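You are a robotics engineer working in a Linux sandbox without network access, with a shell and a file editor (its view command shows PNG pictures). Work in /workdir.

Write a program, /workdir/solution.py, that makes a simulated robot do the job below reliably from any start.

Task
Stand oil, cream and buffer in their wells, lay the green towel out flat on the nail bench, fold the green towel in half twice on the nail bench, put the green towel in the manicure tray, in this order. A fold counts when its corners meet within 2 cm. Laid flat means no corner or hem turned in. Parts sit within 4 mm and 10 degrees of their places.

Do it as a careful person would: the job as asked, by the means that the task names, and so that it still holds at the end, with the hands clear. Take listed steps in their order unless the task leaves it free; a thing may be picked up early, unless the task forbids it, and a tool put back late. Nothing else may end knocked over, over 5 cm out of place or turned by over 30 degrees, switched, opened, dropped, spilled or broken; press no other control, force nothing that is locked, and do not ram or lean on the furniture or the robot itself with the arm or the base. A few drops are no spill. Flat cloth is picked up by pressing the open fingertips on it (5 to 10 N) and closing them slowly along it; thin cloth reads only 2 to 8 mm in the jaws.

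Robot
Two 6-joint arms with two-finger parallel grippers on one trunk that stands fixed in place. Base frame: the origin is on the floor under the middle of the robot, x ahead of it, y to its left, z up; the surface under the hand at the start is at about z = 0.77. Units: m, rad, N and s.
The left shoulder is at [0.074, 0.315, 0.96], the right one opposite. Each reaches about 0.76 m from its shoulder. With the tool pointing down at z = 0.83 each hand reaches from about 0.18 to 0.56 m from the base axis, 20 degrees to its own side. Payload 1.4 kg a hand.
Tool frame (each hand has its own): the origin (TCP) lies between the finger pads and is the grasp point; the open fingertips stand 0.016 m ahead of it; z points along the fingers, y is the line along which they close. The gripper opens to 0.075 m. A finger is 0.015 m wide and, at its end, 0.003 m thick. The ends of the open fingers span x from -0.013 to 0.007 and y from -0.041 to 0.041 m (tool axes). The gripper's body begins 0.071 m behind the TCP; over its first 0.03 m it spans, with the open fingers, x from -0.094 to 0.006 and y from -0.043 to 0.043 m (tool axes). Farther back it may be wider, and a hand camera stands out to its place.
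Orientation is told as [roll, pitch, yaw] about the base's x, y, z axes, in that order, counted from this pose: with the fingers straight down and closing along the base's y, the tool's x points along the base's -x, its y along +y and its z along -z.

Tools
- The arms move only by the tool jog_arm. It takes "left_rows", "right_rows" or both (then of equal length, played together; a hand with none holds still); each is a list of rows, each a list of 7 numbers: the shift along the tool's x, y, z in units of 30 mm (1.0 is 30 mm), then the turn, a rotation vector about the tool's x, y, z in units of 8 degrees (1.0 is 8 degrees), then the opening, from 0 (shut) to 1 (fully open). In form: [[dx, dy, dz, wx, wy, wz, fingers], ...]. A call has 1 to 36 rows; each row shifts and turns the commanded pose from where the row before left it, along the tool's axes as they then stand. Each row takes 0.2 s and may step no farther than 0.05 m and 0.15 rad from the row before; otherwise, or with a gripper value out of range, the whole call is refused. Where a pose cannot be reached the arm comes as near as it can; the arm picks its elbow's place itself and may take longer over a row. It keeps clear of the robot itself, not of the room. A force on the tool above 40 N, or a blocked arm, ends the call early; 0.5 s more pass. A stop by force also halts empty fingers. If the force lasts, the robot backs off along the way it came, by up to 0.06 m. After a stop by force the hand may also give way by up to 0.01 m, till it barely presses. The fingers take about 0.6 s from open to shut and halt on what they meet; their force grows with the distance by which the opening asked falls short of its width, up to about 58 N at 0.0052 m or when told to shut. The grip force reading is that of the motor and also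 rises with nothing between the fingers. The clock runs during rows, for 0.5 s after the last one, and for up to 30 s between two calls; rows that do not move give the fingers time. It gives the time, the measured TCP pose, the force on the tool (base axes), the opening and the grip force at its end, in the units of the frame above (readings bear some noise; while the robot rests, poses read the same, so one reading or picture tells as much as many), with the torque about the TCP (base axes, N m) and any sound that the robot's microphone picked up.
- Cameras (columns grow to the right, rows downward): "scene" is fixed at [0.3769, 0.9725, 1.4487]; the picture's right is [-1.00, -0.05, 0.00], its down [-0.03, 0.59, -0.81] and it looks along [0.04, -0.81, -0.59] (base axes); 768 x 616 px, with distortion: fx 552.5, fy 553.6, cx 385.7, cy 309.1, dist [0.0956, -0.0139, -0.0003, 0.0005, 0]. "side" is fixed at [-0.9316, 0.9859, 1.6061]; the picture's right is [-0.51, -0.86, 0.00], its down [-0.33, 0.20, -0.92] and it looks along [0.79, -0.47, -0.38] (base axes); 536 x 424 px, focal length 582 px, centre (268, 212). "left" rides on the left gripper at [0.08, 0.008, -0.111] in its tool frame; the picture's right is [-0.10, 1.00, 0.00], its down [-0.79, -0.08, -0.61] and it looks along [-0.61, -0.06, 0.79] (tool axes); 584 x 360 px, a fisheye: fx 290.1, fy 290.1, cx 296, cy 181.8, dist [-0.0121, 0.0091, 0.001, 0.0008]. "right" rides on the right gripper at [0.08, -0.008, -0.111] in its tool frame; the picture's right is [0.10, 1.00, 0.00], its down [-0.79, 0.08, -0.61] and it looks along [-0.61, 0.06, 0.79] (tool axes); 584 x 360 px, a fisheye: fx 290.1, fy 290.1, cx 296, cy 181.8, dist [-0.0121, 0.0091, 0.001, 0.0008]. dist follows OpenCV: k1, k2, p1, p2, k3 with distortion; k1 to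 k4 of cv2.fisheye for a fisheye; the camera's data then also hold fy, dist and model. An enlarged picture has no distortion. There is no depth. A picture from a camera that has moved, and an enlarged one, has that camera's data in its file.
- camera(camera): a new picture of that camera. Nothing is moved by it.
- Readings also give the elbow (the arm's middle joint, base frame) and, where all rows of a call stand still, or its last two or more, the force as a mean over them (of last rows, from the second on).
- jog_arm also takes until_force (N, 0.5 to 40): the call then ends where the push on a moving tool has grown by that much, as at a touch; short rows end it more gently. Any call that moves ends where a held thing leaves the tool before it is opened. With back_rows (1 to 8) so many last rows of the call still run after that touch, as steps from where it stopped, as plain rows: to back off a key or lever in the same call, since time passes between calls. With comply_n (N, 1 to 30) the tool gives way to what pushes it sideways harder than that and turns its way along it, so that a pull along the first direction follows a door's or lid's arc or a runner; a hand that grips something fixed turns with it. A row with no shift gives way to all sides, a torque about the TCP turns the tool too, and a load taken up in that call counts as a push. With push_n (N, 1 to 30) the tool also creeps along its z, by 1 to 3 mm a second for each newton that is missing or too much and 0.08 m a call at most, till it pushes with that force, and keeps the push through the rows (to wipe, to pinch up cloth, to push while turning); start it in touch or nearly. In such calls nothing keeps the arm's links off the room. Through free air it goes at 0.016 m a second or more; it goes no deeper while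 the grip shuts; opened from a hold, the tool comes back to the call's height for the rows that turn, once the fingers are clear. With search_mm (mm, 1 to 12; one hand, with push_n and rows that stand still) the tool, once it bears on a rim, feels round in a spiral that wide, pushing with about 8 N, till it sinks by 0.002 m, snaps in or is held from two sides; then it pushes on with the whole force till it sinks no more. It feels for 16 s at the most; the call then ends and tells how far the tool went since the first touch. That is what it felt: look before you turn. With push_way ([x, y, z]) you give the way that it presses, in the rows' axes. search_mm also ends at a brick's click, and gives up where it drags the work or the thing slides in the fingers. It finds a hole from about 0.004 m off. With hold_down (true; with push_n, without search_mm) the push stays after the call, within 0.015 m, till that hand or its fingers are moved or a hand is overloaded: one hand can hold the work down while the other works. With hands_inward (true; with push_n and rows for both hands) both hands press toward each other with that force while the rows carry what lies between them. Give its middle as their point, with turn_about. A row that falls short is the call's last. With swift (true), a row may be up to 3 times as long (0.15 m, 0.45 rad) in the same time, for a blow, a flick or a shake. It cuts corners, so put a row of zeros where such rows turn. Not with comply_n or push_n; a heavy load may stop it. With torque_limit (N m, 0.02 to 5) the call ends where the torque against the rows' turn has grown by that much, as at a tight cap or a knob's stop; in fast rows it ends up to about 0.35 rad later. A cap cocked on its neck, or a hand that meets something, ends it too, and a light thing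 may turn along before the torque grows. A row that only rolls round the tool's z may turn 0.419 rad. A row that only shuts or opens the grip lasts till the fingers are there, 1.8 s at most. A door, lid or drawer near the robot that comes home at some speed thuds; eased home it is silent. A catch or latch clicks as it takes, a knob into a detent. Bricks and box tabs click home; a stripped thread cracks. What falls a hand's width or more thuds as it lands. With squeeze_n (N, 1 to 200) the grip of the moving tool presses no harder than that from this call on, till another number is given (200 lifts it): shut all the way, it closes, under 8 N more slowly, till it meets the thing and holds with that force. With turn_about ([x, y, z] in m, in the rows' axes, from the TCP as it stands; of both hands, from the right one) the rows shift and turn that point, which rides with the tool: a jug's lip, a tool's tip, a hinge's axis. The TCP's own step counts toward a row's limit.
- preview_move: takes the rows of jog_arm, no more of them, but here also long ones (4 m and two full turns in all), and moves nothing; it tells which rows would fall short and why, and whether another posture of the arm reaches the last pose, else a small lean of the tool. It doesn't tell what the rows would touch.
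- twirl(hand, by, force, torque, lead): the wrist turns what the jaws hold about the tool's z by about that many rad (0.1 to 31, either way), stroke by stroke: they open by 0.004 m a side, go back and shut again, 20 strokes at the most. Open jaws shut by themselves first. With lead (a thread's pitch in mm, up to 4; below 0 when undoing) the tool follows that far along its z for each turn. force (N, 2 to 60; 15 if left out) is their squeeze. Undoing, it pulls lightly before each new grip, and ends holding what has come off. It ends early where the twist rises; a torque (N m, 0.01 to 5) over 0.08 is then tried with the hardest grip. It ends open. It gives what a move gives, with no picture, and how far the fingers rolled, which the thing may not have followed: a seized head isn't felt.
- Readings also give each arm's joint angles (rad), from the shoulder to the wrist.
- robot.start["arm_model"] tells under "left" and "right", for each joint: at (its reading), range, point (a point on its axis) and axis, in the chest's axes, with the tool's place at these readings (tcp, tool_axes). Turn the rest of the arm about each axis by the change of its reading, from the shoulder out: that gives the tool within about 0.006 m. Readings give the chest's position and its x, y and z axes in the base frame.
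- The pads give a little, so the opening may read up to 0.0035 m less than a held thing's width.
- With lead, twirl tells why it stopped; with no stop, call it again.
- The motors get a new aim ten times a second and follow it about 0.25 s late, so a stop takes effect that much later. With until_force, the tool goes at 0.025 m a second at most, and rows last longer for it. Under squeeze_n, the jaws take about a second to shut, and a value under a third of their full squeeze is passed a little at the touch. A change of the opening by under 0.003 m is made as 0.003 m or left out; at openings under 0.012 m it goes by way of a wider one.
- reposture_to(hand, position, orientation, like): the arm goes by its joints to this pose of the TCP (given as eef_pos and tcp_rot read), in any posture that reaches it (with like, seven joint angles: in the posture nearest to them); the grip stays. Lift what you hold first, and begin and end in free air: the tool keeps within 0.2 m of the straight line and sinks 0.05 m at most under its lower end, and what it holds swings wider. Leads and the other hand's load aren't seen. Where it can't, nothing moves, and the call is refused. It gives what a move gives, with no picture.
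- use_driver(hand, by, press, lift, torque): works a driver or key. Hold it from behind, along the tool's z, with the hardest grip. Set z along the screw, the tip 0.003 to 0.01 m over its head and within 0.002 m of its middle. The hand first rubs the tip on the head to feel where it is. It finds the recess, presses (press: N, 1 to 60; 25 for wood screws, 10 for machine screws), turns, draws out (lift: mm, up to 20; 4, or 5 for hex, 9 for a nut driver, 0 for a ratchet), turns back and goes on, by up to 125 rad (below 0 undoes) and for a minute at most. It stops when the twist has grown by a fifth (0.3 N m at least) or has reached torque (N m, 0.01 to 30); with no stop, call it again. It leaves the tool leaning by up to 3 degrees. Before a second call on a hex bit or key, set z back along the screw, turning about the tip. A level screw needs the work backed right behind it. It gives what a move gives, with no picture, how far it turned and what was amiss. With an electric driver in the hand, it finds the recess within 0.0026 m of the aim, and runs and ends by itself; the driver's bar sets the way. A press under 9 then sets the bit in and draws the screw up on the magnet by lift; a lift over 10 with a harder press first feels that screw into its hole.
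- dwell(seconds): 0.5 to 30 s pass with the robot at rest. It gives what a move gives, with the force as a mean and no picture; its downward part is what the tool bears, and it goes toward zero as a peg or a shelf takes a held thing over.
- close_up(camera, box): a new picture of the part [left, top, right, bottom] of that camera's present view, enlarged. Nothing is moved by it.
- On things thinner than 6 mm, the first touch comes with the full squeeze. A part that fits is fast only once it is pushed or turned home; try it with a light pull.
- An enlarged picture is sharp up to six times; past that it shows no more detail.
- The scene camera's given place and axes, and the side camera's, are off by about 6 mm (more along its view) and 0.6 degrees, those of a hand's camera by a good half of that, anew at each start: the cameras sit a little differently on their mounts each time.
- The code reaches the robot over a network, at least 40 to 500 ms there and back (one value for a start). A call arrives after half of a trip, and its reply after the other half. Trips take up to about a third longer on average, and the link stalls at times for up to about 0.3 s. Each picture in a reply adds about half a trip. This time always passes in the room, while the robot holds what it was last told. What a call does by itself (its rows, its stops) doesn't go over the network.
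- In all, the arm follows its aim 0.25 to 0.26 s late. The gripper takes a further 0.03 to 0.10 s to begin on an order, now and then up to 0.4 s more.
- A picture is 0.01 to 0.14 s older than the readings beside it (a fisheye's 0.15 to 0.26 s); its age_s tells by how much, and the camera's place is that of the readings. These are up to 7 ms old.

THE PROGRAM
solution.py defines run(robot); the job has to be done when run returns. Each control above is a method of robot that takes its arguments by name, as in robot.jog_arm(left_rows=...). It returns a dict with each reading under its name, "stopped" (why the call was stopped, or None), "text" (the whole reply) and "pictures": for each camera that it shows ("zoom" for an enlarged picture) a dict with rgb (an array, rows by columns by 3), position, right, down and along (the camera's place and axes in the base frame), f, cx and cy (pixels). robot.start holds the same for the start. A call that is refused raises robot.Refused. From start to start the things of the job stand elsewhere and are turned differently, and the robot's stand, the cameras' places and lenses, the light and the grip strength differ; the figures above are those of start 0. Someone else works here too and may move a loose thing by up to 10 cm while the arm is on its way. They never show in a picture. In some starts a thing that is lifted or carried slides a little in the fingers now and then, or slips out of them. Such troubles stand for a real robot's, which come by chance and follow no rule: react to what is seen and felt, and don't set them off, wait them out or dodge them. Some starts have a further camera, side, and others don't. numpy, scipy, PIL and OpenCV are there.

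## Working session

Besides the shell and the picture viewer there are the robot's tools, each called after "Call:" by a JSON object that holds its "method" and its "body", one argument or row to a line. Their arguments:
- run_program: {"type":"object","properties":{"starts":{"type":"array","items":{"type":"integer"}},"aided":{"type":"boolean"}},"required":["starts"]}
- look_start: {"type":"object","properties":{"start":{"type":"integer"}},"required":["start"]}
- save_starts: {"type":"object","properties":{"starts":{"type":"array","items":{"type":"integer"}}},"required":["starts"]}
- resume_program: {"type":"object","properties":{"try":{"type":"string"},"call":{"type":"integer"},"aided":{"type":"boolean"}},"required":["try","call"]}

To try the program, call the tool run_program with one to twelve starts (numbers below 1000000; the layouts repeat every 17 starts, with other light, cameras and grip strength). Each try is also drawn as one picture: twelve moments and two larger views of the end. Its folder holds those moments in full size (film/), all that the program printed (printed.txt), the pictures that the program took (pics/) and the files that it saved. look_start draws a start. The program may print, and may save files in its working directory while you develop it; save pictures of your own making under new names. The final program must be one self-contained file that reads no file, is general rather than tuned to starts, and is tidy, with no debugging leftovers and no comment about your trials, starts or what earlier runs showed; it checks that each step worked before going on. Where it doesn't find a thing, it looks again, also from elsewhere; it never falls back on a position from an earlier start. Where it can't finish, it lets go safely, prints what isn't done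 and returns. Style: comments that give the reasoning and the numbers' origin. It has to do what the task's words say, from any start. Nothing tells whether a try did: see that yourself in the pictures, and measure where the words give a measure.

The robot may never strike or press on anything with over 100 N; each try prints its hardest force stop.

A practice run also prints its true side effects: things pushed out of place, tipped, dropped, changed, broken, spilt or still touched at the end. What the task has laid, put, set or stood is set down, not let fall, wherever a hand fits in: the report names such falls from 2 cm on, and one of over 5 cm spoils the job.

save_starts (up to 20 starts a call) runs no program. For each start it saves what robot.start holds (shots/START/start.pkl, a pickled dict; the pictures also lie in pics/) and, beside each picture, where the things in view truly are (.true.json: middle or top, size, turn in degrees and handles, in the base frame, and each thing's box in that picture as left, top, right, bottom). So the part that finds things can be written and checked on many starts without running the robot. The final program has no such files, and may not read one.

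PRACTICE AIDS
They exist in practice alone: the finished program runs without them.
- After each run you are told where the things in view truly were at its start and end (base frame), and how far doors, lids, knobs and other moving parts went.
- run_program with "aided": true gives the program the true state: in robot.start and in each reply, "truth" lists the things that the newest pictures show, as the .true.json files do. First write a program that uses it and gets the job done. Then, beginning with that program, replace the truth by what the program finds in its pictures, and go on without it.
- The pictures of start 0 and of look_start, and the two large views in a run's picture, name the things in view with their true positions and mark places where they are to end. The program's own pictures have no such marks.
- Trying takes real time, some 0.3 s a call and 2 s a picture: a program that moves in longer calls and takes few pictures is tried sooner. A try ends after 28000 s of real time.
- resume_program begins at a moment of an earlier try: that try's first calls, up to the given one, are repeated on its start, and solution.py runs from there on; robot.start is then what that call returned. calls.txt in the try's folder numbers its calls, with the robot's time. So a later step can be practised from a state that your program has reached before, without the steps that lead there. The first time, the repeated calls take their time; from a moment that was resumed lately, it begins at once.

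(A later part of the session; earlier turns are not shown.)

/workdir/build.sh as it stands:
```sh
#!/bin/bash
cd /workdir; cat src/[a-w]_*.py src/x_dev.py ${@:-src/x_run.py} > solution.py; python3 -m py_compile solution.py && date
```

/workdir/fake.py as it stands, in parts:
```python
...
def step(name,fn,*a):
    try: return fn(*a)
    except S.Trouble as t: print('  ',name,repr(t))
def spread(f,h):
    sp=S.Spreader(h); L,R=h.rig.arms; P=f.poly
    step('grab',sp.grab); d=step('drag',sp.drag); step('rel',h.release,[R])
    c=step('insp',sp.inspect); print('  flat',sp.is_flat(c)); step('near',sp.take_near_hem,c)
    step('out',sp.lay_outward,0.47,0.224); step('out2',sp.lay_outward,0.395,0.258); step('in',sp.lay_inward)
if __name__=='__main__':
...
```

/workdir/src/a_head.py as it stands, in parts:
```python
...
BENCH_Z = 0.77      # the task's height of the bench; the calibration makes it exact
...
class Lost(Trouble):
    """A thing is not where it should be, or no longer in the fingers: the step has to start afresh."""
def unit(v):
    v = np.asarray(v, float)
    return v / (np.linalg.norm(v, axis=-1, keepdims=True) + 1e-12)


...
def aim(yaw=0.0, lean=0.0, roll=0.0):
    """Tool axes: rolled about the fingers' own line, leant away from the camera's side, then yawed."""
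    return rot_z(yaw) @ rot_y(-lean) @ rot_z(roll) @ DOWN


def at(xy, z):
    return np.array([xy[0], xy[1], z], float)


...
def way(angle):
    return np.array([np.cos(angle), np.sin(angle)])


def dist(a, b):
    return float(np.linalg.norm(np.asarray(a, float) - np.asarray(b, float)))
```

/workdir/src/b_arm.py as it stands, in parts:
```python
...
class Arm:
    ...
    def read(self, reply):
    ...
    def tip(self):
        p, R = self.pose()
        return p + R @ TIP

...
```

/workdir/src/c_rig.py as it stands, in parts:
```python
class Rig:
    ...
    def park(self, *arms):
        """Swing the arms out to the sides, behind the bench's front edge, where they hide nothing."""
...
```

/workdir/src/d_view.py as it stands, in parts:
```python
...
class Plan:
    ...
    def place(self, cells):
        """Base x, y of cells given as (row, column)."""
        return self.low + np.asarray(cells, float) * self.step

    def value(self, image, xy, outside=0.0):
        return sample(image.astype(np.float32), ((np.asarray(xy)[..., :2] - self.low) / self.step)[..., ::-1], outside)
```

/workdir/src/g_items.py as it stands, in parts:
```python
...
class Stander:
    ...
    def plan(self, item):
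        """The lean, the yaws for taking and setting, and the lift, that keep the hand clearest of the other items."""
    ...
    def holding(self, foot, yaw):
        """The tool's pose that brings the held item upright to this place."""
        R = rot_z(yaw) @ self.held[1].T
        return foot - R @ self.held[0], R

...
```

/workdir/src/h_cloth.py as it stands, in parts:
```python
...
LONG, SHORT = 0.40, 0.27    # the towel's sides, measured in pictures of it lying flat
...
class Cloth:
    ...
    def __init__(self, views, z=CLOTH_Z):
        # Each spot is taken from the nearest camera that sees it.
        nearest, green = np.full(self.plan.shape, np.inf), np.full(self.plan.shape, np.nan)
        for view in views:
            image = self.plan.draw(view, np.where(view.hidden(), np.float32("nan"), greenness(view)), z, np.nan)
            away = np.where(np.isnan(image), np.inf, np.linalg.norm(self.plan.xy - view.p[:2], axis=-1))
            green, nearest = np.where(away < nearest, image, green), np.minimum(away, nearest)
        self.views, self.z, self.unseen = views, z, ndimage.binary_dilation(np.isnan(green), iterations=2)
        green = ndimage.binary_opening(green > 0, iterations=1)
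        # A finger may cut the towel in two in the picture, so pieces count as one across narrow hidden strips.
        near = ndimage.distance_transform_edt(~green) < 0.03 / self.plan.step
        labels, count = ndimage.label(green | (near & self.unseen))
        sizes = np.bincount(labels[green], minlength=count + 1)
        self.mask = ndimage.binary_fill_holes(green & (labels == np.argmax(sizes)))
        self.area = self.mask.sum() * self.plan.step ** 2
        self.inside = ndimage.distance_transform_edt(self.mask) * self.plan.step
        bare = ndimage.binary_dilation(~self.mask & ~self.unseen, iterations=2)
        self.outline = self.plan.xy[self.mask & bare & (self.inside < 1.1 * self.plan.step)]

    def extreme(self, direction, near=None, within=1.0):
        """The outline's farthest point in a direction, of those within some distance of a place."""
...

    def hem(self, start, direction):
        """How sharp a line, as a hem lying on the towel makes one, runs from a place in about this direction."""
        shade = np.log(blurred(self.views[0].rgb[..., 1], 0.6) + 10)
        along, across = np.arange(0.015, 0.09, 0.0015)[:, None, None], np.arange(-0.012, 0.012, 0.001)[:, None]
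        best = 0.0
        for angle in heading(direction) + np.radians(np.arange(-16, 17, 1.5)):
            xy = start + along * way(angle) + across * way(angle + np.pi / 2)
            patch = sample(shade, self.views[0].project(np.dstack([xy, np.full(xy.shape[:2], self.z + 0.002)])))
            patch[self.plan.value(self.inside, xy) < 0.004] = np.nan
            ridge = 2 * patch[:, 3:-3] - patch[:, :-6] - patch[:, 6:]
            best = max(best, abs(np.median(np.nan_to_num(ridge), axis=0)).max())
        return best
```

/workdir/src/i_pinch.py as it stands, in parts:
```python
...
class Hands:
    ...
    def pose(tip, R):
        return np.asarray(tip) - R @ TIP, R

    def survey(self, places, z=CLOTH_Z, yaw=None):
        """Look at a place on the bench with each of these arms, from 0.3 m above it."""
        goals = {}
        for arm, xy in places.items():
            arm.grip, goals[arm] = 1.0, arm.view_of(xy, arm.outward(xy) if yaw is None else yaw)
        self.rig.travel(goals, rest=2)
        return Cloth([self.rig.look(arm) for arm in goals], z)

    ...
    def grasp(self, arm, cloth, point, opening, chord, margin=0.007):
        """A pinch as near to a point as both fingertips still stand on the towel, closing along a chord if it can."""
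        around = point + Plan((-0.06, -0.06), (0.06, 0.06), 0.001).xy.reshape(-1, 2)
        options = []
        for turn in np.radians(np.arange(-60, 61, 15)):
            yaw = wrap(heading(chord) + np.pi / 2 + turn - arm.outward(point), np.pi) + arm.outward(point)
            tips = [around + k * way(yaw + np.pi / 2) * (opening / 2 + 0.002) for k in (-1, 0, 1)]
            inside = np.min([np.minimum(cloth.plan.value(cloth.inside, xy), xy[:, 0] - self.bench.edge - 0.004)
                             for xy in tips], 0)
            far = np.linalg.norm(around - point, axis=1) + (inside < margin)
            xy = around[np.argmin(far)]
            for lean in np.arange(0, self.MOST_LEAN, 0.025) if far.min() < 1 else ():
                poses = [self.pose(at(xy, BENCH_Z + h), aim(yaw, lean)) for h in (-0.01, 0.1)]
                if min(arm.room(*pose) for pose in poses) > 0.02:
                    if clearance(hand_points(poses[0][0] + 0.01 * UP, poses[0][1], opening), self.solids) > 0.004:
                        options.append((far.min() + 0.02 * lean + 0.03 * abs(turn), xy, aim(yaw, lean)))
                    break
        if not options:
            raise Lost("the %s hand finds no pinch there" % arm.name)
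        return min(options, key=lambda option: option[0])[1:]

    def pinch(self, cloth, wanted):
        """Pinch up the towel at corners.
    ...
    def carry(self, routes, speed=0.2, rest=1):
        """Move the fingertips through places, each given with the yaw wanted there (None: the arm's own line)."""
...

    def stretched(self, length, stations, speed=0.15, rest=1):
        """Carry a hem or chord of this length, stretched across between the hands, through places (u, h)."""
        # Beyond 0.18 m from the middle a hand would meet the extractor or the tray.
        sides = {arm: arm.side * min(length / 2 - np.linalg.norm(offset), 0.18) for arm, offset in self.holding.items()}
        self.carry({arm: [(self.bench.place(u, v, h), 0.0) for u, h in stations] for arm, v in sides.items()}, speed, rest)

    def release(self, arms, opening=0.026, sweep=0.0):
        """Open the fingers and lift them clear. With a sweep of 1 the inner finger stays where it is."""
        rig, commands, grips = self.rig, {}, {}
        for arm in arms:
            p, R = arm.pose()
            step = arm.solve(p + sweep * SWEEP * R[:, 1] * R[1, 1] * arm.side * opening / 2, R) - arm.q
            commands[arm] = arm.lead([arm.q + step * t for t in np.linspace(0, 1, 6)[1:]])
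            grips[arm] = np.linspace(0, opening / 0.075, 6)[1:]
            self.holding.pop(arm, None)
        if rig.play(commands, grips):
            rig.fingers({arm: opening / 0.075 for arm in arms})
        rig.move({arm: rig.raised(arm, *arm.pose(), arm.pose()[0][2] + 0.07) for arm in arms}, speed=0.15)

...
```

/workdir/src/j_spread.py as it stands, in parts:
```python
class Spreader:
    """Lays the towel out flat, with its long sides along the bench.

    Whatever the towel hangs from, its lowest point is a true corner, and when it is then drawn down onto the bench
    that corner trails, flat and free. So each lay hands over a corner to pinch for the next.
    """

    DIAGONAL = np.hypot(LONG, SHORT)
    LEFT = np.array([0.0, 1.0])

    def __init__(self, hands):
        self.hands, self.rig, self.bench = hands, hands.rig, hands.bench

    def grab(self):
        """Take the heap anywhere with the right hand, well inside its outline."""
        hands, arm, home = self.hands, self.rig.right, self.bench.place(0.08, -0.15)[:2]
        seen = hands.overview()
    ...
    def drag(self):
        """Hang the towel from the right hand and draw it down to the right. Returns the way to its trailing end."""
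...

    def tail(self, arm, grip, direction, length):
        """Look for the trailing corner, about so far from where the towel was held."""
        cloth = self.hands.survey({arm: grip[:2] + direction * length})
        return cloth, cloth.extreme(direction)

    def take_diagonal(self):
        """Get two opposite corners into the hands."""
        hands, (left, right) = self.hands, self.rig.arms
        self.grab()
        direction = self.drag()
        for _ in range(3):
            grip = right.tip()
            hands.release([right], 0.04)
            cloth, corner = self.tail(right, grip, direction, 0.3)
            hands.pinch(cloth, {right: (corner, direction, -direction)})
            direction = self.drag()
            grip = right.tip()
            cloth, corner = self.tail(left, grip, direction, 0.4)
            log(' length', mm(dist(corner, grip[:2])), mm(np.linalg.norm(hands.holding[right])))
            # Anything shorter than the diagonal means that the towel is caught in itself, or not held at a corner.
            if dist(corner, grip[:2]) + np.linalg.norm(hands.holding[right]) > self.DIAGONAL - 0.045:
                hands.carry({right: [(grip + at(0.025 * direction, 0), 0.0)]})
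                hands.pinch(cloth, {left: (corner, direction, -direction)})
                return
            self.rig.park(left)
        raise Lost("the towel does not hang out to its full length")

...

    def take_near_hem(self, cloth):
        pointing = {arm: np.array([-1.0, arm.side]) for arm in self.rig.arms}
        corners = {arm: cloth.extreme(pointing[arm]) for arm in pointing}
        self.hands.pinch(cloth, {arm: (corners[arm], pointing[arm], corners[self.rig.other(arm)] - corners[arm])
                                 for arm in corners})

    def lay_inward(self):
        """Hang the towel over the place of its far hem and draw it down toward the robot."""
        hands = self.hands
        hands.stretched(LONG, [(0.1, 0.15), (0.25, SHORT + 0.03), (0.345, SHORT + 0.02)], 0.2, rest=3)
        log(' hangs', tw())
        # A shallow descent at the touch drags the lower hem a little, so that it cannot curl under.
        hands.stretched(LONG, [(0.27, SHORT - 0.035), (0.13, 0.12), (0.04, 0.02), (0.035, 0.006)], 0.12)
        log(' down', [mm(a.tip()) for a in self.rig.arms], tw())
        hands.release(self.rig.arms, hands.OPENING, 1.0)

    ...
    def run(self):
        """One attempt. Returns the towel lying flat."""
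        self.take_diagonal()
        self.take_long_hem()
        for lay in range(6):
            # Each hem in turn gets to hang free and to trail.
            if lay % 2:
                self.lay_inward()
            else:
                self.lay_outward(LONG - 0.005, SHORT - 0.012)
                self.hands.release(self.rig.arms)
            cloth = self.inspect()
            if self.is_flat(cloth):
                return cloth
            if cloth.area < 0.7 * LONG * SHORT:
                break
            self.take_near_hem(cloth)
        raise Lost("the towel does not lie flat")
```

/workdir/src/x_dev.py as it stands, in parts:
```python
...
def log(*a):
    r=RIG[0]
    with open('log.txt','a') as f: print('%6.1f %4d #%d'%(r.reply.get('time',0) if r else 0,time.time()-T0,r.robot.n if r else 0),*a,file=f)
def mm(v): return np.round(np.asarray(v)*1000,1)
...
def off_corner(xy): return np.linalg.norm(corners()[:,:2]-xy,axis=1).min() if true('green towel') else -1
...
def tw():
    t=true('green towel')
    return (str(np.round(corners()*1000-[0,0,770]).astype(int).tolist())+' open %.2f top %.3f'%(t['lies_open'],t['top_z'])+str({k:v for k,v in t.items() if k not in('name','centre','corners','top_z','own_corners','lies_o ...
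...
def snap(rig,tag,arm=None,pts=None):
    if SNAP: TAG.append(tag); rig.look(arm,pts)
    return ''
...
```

View /workdir/v/a.png

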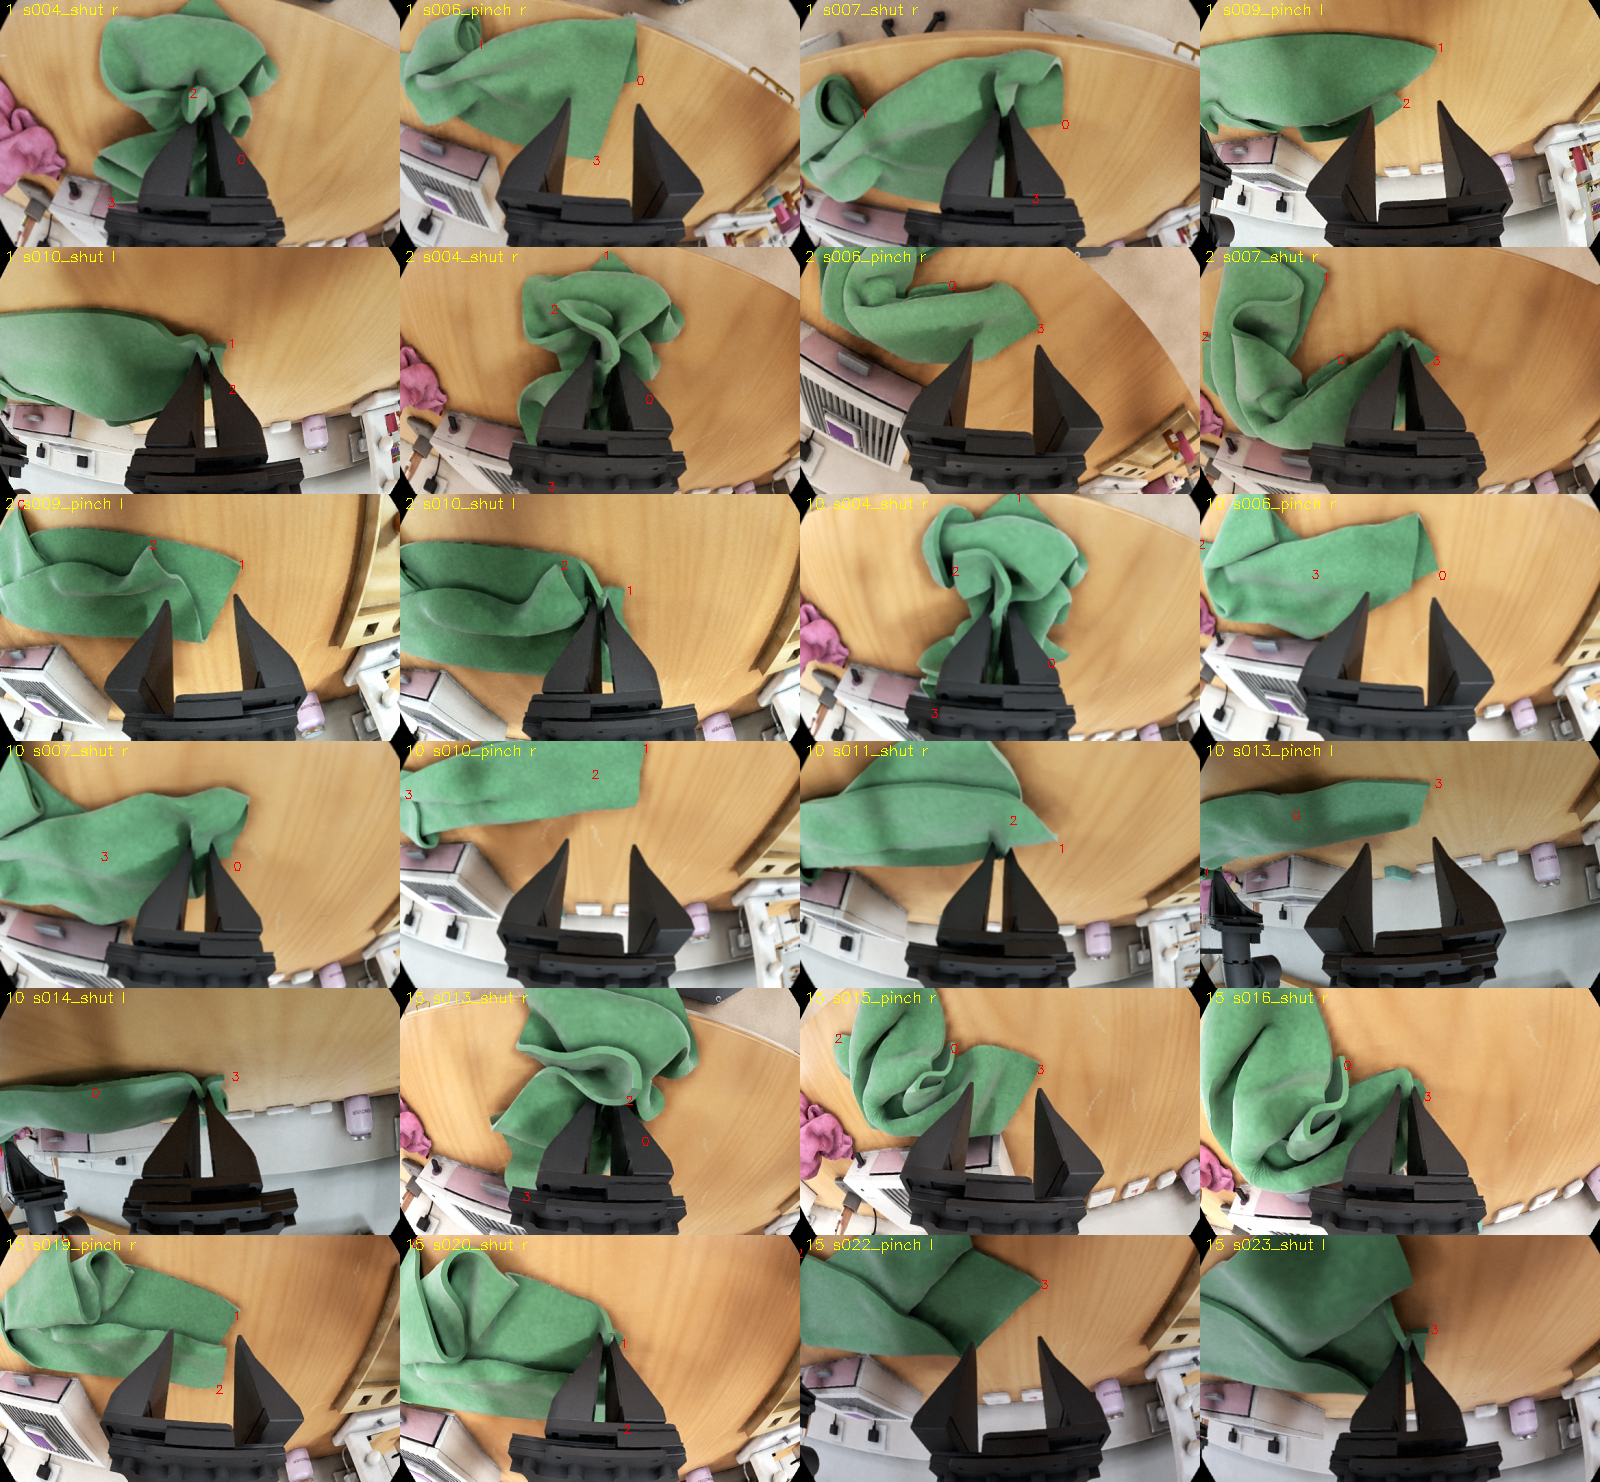

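```bash
cd /workdir && python3 - <<'E'
s=open('src/i_pinch.py').read()
s=s.replace('''                poses = [self.pose(at(xy, BENCH_Z + h), aim(yaw, lean)) for h in (-0.01, 0.1)]
''','''                poses = [self.pose(at(xy + shift * unit(chord), BENCH_Z + h), aim(yaw, lean))
                         for shift in (0, opening / 2 + 0.01) for h in (-0.01, 0.1)]
''')
a=s.index('    def stretched(self'); b=s.index('    def release(self')
s=s[:a]+'''    def span(self, length):
        """The distance between the hands at which a hem of this length, held at its corners, is just taut."""
        return length - sum(np.linalg.norm(offset) for offset in self.holding.values())

    def stretched(self, span, stations, speed=0.15, rest=1, middle=0.0):
        """Carry the towel through places (u, h) with the hands side by side, so far apart."""
        # Beyond 0.18 m from the bench's middle a hand would meet the extractor or the tray.
        self.carry({arm: [(self.bench.place(u, middle + arm.side * min(span / 2, 0.18), h), 0.0) for u, h in stations]
                    for arm in self.rig.arms}, speed, rest)

'''+s[b:]
open('src/i_pinch.py','w').write(s)
s=open('src/h_cloth.py').read()
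a=s.index('    def hem(self')
s=s[:a]+'''    def is_corner(self, point):
        """Whether the outline makes about a right angle at a point, as a corner that lies free does."""
        ring = [point + radius * way(a) for radius in (0.03, 0.05) for a in np.radians(np.arange(0, 360, 2))]
        angle = 360 * np.mean(self.plan.value(self.mask, ring))
        log('  angle', mm(point), round(angle), 'true off', mm(off_corner(point)))
        return 65 < angle < 110
'''
s=s.replace("self.views, self.z, self.unseen = views, z, nd","self.views, self.z = views, z  #DEV\n        self.unseen = nd")
open('src/h_cloth.py','w').write(s)

s=open('src/j_spread.py').read()
a=s.index('    def tail(self'); b=s.index('    def take_near_hem')
s=s[:a]+'''    def trailing(self, arm, near, pointing, yaw=None):
        """Look for the corner that trails this way, at about this place."""
        cloth = self.hands.survey({arm: near[:2]}, yaw=yaw)
        return cloth, cloth.extreme(pointing, near[:2], 0.22)

    def change_corner(self, near, pointing):
        """Let go of the towel and take it with the right hand by a trailing corner."""
        hands, arm = self.hands, self.rig.right
        hands.release(list(hands.holding), 0.04)
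        self.rig.park(self.rig.left)
        cloth, corner = self.trailing(arm, near, pointing)
        hands.pinch(cloth, {arm: (corner, pointing, -np.array(pointing))})

    def lay_outward(self, span, depth, far, middle=0.0):
        """Draw the towel, which hangs so deep, over the bench's edge and down: the edge combs its lower end back."""
        reach = min(depth + 0.035, far)
        self.hands.stretched(span, [(0.08, 0.12), (0.06, depth + 0.05), (-0.035, depth + 0.05)], 0.2, 3, middle)
        log(' hangs', mm(span), tw(), snap(self.rig, 'hang', None, [self.bench.place(a, b, c) for a in (-.1, .2) for b in (-.25, .25) for c in (0, depth + 0.05)]))
        self.hands.stretched(span, [(-0.035, depth - 0.03), (0.1, depth - 0.07), (reach, 0.025 + 1.2 * (depth + 0.035 - reach)),
                                    (reach, 0.025)], middle=middle)
        log(' laid out', tw())

    def take_short_hem(self):
        """With a corner in the right hand, get its neighbour on the short hem into the left.

        With the opposite corner in the left hand the other two hang down as flaps, and then trail when laid. The one
        nearer to the right hand ends its short hem, and the other flap cannot lie across that hem.
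        """
        hands, (left, right), place = self.hands, self.rig.arms, self.bench.place
        pointing = self.drag()
        grip = right.tip()
        cloth, corner = self.trailing(left, grip[:2] + 0.38 * pointing, pointing)
        log(' length', mm(dist(corner, grip[:2])))
        # Much less than the diagonal means that the towel is caught in itself, or is not held at a corner.
        if dist(corner, grip[:2]) < 0.375:
            self.change_corner(corner - 0.03 * pointing, pointing)
            return False
        hands.carry({right: [(grip + at(0.025 * pointing, 0), 0.0)]})
        hands.pinch(cloth, {left: (corner, pointing, -pointing)})
        self.lay_outward(dist(corner, grip[:2]) - 0.045, LONG * SHORT / np.hypot(LONG, SHORT), 0.26)
        hands.release([left])
        cloth, corner = self.trailing(left, place(0.09, 0.0), [-1, -0.4], yaw=-0.3)
        hem = right.tip()[:2] - corner
        log(' apex', mm(corner - place(0, 0)[:2]), mm(hem))
        if not (cloth.is_corner(corner) and hem[0] > 0.17 and np.linalg.norm(hem) < 0.27):
            self.change_corner(place(0.08, 0.0), [-1, 0])
            return False
        hands.pinch(cloth, {left: (corner, [-1, -0.4], hem)})
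        return True

    def take_long_hem(self):
        """Lay the towel down from its short hem and move the left hand on to the trailing corner on the right.

        It is longer than the hands can reach, so its upper end is left in a fold.
        """
        hands, (left, right), place = self.hands, self.rig.arms, self.bench.place
        self.lay_outward(dist(left.tip(), right.tip()), LONG - 0.025, 0.25, middle=0.055)
        hands.release([left])
        hands.carry({right: [(place(0.22, -0.08, 0.12), 0.0), (place(0.18, -0.23, 0.12), 0.0)]})
        log(' aside', tw())
        cloth, corner = self.trailing(left, place(0.09, 0.03), [-1, -0.5], yaw=-0.3)
        cloth.is_corner(corner)
        hands.pinch(cloth, {left: (corner, [-1, -0.5], [1, -0.5])})

'''+s[b:]
s=s.replace("hands.stretched(LONG, ","hands.stretched(hands.span(LONG), ")
s=s.replace('''        self.take_diagonal()
''','''        self.grab()
        pointing = self.drag()
        self.change_corner(self.rig.right.tip()[:2] + 0.27 * pointing, pointing)
        if not any(self.take_short_hem() for _ in range(4)):
            raise Lost("the towel does not hang open")
''').replace("self.lay_outward(LONG - 0.005, SHORT - 0.012)","self.lay_outward(self.hands.span(LONG), SHORT - 0.012, 0.3)")
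s=s.replace("    DIAGONAL = np.hypot(LONG, SHORT)\n","")
open('src/j_spread.py','w').write(s)
s=open('fake.py').read()
s=s.replace("step('out',sp.lay_outward,0.47,0.224); step('out2',sp.lay_outward,0.395,0.258); step('in',sp.lay_inward)","step('out',sp.lay_outward,0.36,0.224,0.26); step('out2',sp.lay_outward,0.29,0.258,0.3); step('in',sp.lay_inward); step('near',sp.take_near_hem,c); h.stretched(0.18,[(0.1,0.1)]); step('long',sp.take_long_hem)")
open('fake.py','w').write(s)
E
./build.sh; python3 fake.py spread 15 0 3 10 12
```

```text
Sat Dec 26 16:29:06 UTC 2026
start 15
  flat True
   long Lost('the left hand finds no pinch there')
 clear (np.float64(0.012618266129687222), 'right', (np.float64(0.26), np.float64(-0.18), np.float64(0.04))) time 115
start 0
  flat True
 clear (np.float64(0.025617357064243895), 'right', (np.float64(0.25), np.float64(-0.18), np.float64(0.04))) time 124
start 3
  flat True
   long Lost('the left hand finds no pinch there')
 clear (np.float64(0.013505526761266623), 'right', (np.float64(0.25), np.float64(-0.18), np.float64(0.04))) time 111
start 10
  flat True
   long Lost('the left hand finds no pinch there')
 clear (np.float64(0.006659939233406825), 'right', (np.float64(0.25), np.float64(-0.18), np.float64(0.04))) time 113
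start 12
  flat True
 clear (np.float64(0.0103075244989011), 'right', (np.float64(0.24), np.float64(-0.18), np.float64(0.04))) time 126
```

Call:
{"method": "run_program", "body": {
  "starts": [1,2,3,10,12,15],
  "aided": true
}}

```text
start 1: the program ran to its end; ended at 139 s after 79 calls; force stops 0; side effects: wj towel is still touched; picture: runs/017_start1/film.png
truly, at the start (base frame, m): manicure tray middle [0.469, 0.364, 0.781], turned 91.0 degrees; cuticle oil middle [0.528, 0.44, 0.817], turned 101.0 degrees; hand cream middle [0.515, 0.295, 0.799], turned 76.0 degrees; nail buffer middle [0.544, 0.37, 0.821], turned 103.0 degrees; green towel middle [0.411, -0.439, 0.797], its own corners [[0.45, -0.378, 0.773], [0.304, -0.426, 0.773], [0.338, -0.396, 0.825], [0.535, -0.52, 0.805]], 22% lying open; nail bench top [0.522, -0.085, 0.77], turned -90.0 degrees; manicure tray top [0.499, 0.365, 0.776], turned 91.0 degrees; wax pot middle [0.432, 0.69, 0.804], turned -90.0 degrees; make-up mirror middle [0.682, 0.355, 0.995], turned -90.0 degrees
truly, at the end (base frame, m): manicure tray middle [0.469, 0.364, 0.781], turned 91.0 degrees; cuticle oil middle [0.528, 0.44, 0.817], turned 101.0 degrees; hand cream middle [0.515, 0.295, 0.799], turned 76.0 degrees; nail buffer middle [0.544, 0.37, 0.821], turned 103.0 degrees; green towel middle [0.491, -0.114, 0.778], its own corners [[0.321, -0.244, 0.773], [0.502, 0.13, 0.773], [0.412, -0.001, 0.778], [0.574, -0.283, 0.789]], 64% lying open; nail bench top [0.522, -0.085, 0.77], turned -90.0 degrees; manicure tray top [0.499, 0.365, 0.776], turned 91.0 degrees; dust extractor drawer middle [0.611, -0.455, 0.789], slid to -0.0 (shut 0.0, open 0.16); dust filter middle [0.622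, -0.455, 0.798], turned -90.0 degrees; worn gel swatch middle [0.642, -0.455, 0.847], turned -90.0 degrees; shine block middle [0.782, -0.255, 0.783], turned -86.0 degrees; dust extractor middle [0.642, -0.485, 0.807], turned -90.0 degrees; dull acrylic swatch middle [0.792, -0.175, 0.777], turned -90.0 degrees; dust extractor switch middle [0.531, -0.59, 0.799], turned to -18.0 degrees (shut -18.0, open 18.0); painted swatch middle [0.792, -0.085, 0.777], turned -90.0 degrees; dust extractor cord middle [0.798, -0.566, 0.791]
truly, parts that move: dust extractor switch turns from -18 (shut) to 18 (open) degrees: -18 at the start, -18 to -18 on the way, -18 at the end; dust extractor drawer slides from 0 (shut) to 160 (open) mm: -0 at the start, -0 to -0 on the way, -0 at the end; nail drill switch slides from 0 (shut) to 12 (open) mm: -0 at the start, -0 to -0 on the way, -0 at the end; make-up mirror switch turns from -18 (shut) to 18 (open) degrees: -18 at the start, -18 to -18 on the way, -18 at the end
trouble the towel does not come up in the fingers

start 2: the program ran to its end; ended at 427 s after 178 calls; force stops 0; side effects: wj towel is still touched; picture: runs/017_start2/film.png
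truly, at the start (base frame, m): manicure tray middle [0.467, 0.395, 0.781], turned -90.0 degrees; cuticle oil middle [0.407, 0.32, 0.817], turned -80.0 degrees; hand cream middle [0.422, 0.465, 0.799], turned -105.0 degrees; nail buffer middle [0.392, 0.39, 0.821], turned -78.0 degrees; green towel middle [0.424, -0.235, 0.8], its own corners [[0.449, -0.172, 0.773], [0.315, -0.236, 0.773], [0.334, -0.213, 0.816], [0.54, -0.27, 0.845]], 21% lying open; nail bench top [0.522, 0.065, 0.77], turned -90.0 degrees; manicure tray top [0.437, 0.395, 0.776], turned -90.0 degrees
truly, at the end (base frame, m): manicure tray middle [0.467, 0.395, 0.781], turned -90.0 degrees; cuticle oil middle [0.407, 0.32, 0.817], turned -80.0 degrees; hand cream middle [0.422, 0.465, 0.799], turned -105.0 degrees; nail buffer middle [0.392, 0.39, 0.821], turned -78.0 degrees; green towel middle [0.482, 0.039, 0.779], its own corners [[0.565, 0.256, 0.78], [0.572, 0.047, 0.773], [0.514, -0.19, 0.812], [0.377, 0.156, 0.788]], 52% lying open; nail bench top [0.522, 0.065, 0.77], turned -90.0 degrees; manicure tray top [0.437, 0.395, 0.776], turned -90.0 degrees; make-up mirror switch middle [0.643, 0.415, 0.811], turned to -18.0 degrees (shut -18.0, open 18.0); painted swatch middle [0.792, 0.065, 0.777], turned -90.0 degrees; remover dispenser middle [0.792, 0.245, 0.817], turned -90.0 degrees; nail cupboard right door middle [0.335, 0.21, 0.411], turned to 0.0 degrees (shut 0.0, open 100.0); dull acrylic swatch middle [0.792, -0.025, 0.777], turned -90.0 degrees
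truly, parts that move: dust extractor switch turns from -18 (shut) to 18 (open) degrees: -18 at the start, -18 to -18 on the way, -18 at the end; dust extractor drawer slides from 0 (shut) to 160 (open) mm: -0 at the start, -0 to -0 on the way, -0 at the end; nail drill switch slides from 0 (shut) to 12 (open) mm: -0 at the start, -0 to -0 on the way, -0 at the end; make-up mirror switch turns from -18 (shut) to 18 (open) degrees: -18 at the start, -18 to -18 on the way, -18 at the end; nail cupboard right door turns from 0 (shut) to 100 (open) degrees: 0 at the start, 0 to 0 on the way, 0 at the end
trouble the towel does not hang open

start 3: the program ran to its end; ended at 207 s after 95 calls; force stops 0; side effects: wj towel is still touched; picture: runs/017_start3/film.png
truly, at the start (base frame, m): manicure tray middle [0.519, 0.248, 0.781], turned -91.0 degrees; cuticle oil middle [0.458, 0.173, 0.817], turned -81.0 degrees; hand cream middle [0.475, 0.318, 0.799], turned -106.0 degrees; nail buffer middle [0.444, 0.243, 0.821], turned -79.0 degrees; green towel middle [0.453, -0.438, 0.797], its own corners [[0.483, -0.374, 0.773], [0.343, -0.424, 0.772], [0.362, -0.398, 0.814], [0.585, -0.522, 0.789]], 23% lying open; nail bench top [0.572, -0.085, 0.77], turned -90.0 degrees; manicure tray top [0.489, 0.248, 0.776], turned -91.0 degrees; wax pot middle [0.482, 0.69, 0.804], turned -90.0 degrees
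truly, at the end (base frame, m): manicure tray middle [0.519, 0.248, 0.781], turned -91.0 degrees; cuticle oil middle [0.458, 0.173, 0.817], turned -81.0 degrees; hand cream middle [0.475, 0.318, 0.799], turned -106.0 degrees; nail buffer middle [0.444, 0.243, 0.821], turned -79.0 degrees; green towel middle [0.473, -0.262, 0.784], its own corners [[0.419, -0.355, 0.834], [0.403, -0.213, 0.773], [0.5, -0.035, 0.773], [0.477, -0.237, 0.789]], 39% lying open; nail bench top [0.572, -0.085, 0.77], turned -90.0 degrees; manicure tray top [0.489, 0.248, 0.776], turned -91.0 degrees; dust extractor drawer middle [0.661, -0.455, 0.789], slid to -0.0 (shut 0.0, open 0.16); dust filter middle [0.672, -0.455, 0.798], turned -90.0 degrees; worn gel swatch middle [0.692, -0.455, 0.847], turned -90.0 degrees; dust extractor switch middle [0.581, -0.59, 0.799], turned to -18.0 degrees (shut -18.0, open 18.0); dust extractor middle [0.692, -0.485, 0.807], turned -90.0 degrees; pink t-shirt middle [0.508, -0.709, 0.803], its own corners (two of the hem, then the upper outer ends) [[0.5, -0.629, 0.771], [0.51, -0.701, 0.771], [0.409, -0.757, 0.771], [0.581, -0.653, 0.771]], the middle of its top edge [0.484, -0.794, 0.775], 20% lying open; make-up mirror switch middle [0.693, 0.265, 0.811], turned to -18.0 degrees (shut -18.0, open 18.0); remover dispenser middle [0.842, 0.095, 0.817], turned -90.0 degrees; painted swatch middle [0.842, -0.085, 0.777], turned -90.0 degrees
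truly, parts that move: dust extractor switch turns from -18 (shut) to 18 (open) degrees: -18 at the start, -18 to -18 on the way, -18 at the end; dust extractor drawer slides from 0 (shut) to 160 (open) mm: -0 at the start, -0 to -0 on the way, -0 at the end; nail drill switch slides from 0 (shut) to 12 (open) mm: -0 at the start, -0 to -0 on the way, -0 at the end; make-up mirror switch turns from -18 (shut) to 18 (open) degrees: -18 at the start, -18 to -18 on the way, -18 at the end; nail cupboard right door turns from 0 (shut) to 100 (open) degrees: 0 at the start, 0 to 0 on the way, 0 at the end
trouble the towel slipped from the fingers

start 10: the program ran to its end; ended at 152 s after 67 calls; force stops 0; side effects: wj towel is still touched; picture: runs/017_start10/film.png
truly, at the start (base frame, m): manicure tray middle [0.561, 0.281, 0.781], turned -89.0 degrees; cuticle oil middle [0.503, 0.205, 0.817], turned -79.0 degrees; hand cream middle [0.515, 0.35, 0.799], turned -104.0 degrees; nail buffer middle [0.487, 0.274, 0.821], turned -77.0 degrees; green towel middle [0.508, -0.331, 0.798], its own corners [[0.554, -0.277, 0.773], [0.403, -0.32, 0.773], [0.422, -0.305, 0.813], [0.614, -0.394, 0.825]], 20% lying open; nail bench top [0.622, -0.035, 0.77], turned -90.0 degrees; manicure tray top [0.531, 0.28, 0.776], turned -89.0 degrees
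truly, at the end (base frame, m): manicure tray middle [0.561, 0.281, 0.781], turned -89.0 degrees; cuticle oil middle [0.503, 0.205, 0.817], turned -79.0 degrees; hand cream middle [0.515, 0.35, 0.799], turned -104.0 degrees; nail buffer middle [0.487, 0.274, 0.821], turned -77.0 degrees; green towel middle [0.596, -0.09, 0.778], its own corners [[0.495, 0.01, 0.774], [0.665, -0.231, 0.782], [0.426, -0.206, 0.775], [0.656, 0.131, 0.774]], 58% lying open; nail bench top [0.622, -0.035, 0.77], turned -90.0 degrees; manicure tray top [0.531, 0.28, 0.776], turned -89.0 degrees; dust extractor drawer middle [0.711, -0.405, 0.789], slid to -0.0 (shut 0.0, open 0.16); dust filter middle [0.722, -0.405, 0.798], turned -90.0 degrees; worn gel swatch middle [0.742, -0.405, 0.847], turned -90.0 degrees; shine block middle [0.882, -0.205, 0.783], turned -86.0 degrees; dust extractor middle [0.742, -0.435, 0.807], turned -90.0 degrees; dull acrylic swatch middle [0.892, -0.125, 0.777], turned -90.0 degrees; dust extractor switch middle [0.631, -0.54, 0.799], turned to -18.0 degrees (shut -18.0, open 18.0); painted swatch middle [0.892, -0.035, 0.777], turned -90.0 degrees; dust extractor cord middle [0.898, -0.516, 0.791]
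truly, parts that move: dust extractor drawer slides from 0 (shut) to 160 (open) mm: -0 at the start, -0 to -0 on the way, -0 at the end; dust extractor switch turns from -18 (shut) to 18 (open) degrees: -18 at the start, -18 to -18 on the way, -18 at the end; nail drill switch slides from 0 (shut) to 12 (open) mm: -0 at the start, -0 to -0 on the way, -0 at the end; make-up mirror switch turns from -18 (shut) to 18 (open) degrees: -18 at the start, -18 to -18 on the way, -18 at the end
trouble the left hand finds no pinch there

start 12: the program ran to its end; ended at 230 s after 109 calls; force stops 0; side effects: wj towel is still touched; picture: runs/017_start12/film.png
truly, at the start (base frame, m): manicure tray middle [0.517, 0.395, 0.781], turned -90.0 degrees; cuticle oil middle [0.457, 0.32, 0.817], turned -80.0 degrees; hand cream middle [0.472, 0.465, 0.799], turned -105.0 degrees; nail buffer middle [0.442, 0.39, 0.821], turned -78.0 degrees; green towel middle [0.471, -0.302, 0.796], its own corners [[0.513, -0.245, 0.773], [0.363, -0.262, 0.773], [0.385, -0.25, 0.81], [0.585, -0.409, 0.791]], 24% lying open; nail bench top [0.572, 0.065, 0.77], turned -90.0 degrees; manicure tray top [0.487, 0.395, 0.776], turned -90.0 degrees
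truly, at the end (base frame, m): manicure tray middle [0.517, 0.395, 0.781], turned -90.0 degrees; cuticle oil middle [0.457, 0.32, 0.817], turned -80.0 degrees; hand cream middle [0.472, 0.465, 0.799], turned -105.0 degrees; nail buffer middle [0.442, 0.39, 0.821], turned -78.0 degrees; green towel middle [0.493, 0.065, 0.799], its own corners [[0.345, 0.103, 0.772], [0.49, -0.019, 0.853], [0.433, 0.068, 0.851], [0.57, 0.256, 0.792]], 43% lying open; nail bench top [0.572, 0.065, 0.77], turned -90.0 degrees; manicure tray top [0.487, 0.395, 0.776], turned -90.0 degrees; dust extractor drawer middle [0.661, -0.305, 0.789], slid to -0.0 (shut 0.0, open 0.16); dust filter middle [0.672, -0.305, 0.798], turned -90.0 degrees; worn gel swatch middle [0.692, -0.305, 0.847], turned -90.0 degrees; shine block middle [0.832, -0.105, 0.783], turned -86.0 degrees; dull acrylic swatch middle [0.842, -0.025, 0.777], turned -90.0 degrees; painted swatch middle [0.842, 0.065, 0.777], turned -90.0 degrees; dust extractor middle [0.692, -0.335, 0.807], turned -90.0 degrees; make-up mirror switch middle [0.693, 0.415, 0.811], turned to -18.0 degrees (shut -18.0, open 18.0); dust extractor switch middle [0.581, -0.44, 0.799], turned to -18.0 degrees (shut -18.0, open 18.0)
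truly, parts that move: dust extractor switch turns from -18 (shut) to 18 (open) degrees: -18 at the start, -18 to -18 on the way, -18 at the end; dust extractor drawer slides from 0 (shut) to 160 (open) mm: -0 at the start, -0 to -0 on the way, -0 at the end; nail drill switch slides from 0 (shut) to 12 (open) mm: -0 at the start, -0 to -0 on the way, -0 at the end; make-up mirror switch turns from -18 (shut) to 18 (open) degrees: -18 at the start, -18 to -18 on the way, -18 at the end; nail cupboard right door turns from 0 (shut) to 100 (open) degrees: 0 at the start, 0 to 0 on the way, 0 at the end
trouble a move with the towel was stopped

start 15: the program ran to its end; ended at 153 s after 61 calls; force stops 0; side effects: wj towel is still touched; picture: runs/017_start15/film.png
truly, at the start (base frame, m): manicure tray middle [0.417, 0.245, 0.781], turned -90.0 degrees; cuticle oil middle [0.357, 0.17, 0.817], turned -80.0 degrees; hand cream middle [0.372, 0.315, 0.799], turned -105.0 degrees; nail buffer middle [0.342, 0.24, 0.821], turned -78.0 degrees; green towel middle [0.338, -0.339, 0.791], its own corners [[0.372, -0.274, 0.773], [0.219, -0.296, 0.754], [0.246, -0.302, 0.824], [0.485, -0.414, 0.792]], 27% lying open; nail bench top [0.472, -0.085, 0.77], turned -90.0 degrees; manicure tray top [0.387, 0.245, 0.776], turned -90.0 degrees; wax pot middle [0.382, 0.69, 0.804], turned -90.0 degrees; make-up mirror middle [0.632, 0.355, 0.995], turned -90.0 degrees; make-up mirror switch middle [0.593, 0.265, 0.811], turned to -18.0 degrees (shut -18.0, open 18.0); wax heater dial middle [0.501, 0.757, 0.81], turned to 0.0 degrees (shut 0.0, open 180.0)
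truly, at the end (base frame, m): manicure tray middle [0.417, 0.245, 0.781], turned -90.0 degrees; cuticle oil middle [0.357, 0.17, 0.817], turned -80.0 degrees; hand cream middle [0.372, 0.315, 0.799], turned -105.0 degrees; nail buffer middle [0.342, 0.24, 0.821], turned -78.0 degrees; green towel middle [0.439, -0.068, 0.8], its own corners [[0.326, -0.047, 0.846], [0.472, 0.096, 0.781], [0.589, 0.056, 0.773], [0.383, -0.161, 0.847]], 45% lying open; nail bench top [0.472, -0.085, 0.77], turned -90.0 degrees; manicure tray top [0.387, 0.245, 0.776], turned -90.0 degrees; dust extractor drawer middle [0.561, -0.455, 0.789], slid to -0.0 (shut 0.0, open 0.16); dust filter middle [0.572, -0.455, 0.798], turned -90.0 degrees; worn gel swatch middle [0.592, -0.455, 0.847], turned -90.0 degrees; shine block middle [0.732, -0.255, 0.783], turned -86.0 degrees; dull acrylic swatch middle [0.742, -0.175, 0.777], turned -90.0 degrees; painted swatch middle [0.742, -0.085, 0.777], turned -90.0 degrees; make-up mirror switch middle [0.593, 0.265, 0.811], turned to -18.0 degrees (shut -18.0, open 18.0); dust extractor middle [0.592, -0.485, 0.807], turned -90.0 degrees; dust extractor switch middle [0.481, -0.59, 0.799], turned to -18.0 degrees (shut -18.0, open 18.0)
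truly, parts that move: make-up mirror switch turns from -18 (shut) to 18 (open) degrees: -18 at the start, -18 to -18 on the way, -18 at the end; wax heater dial turns from 0 (shut) to 180 (open) degrees: 0 at the start, 0 to 0 on the way, 0 at the end; dust extractor switch turns from -18 (shut) to 18 (open) degrees: -18 at the start, -18 to -18 on the way, -18 at the end; dust extractor drawer slides from 0 (shut) to 160 (open) mm: -0 at the start, -0 to -0 on the way, -0 at the end; nail drill switch slides from 0 (shut) to 12 (open) mm: -0 at the start, -0 to -0 on the way, -0 at the end
trouble a move with the towel was stopped
```

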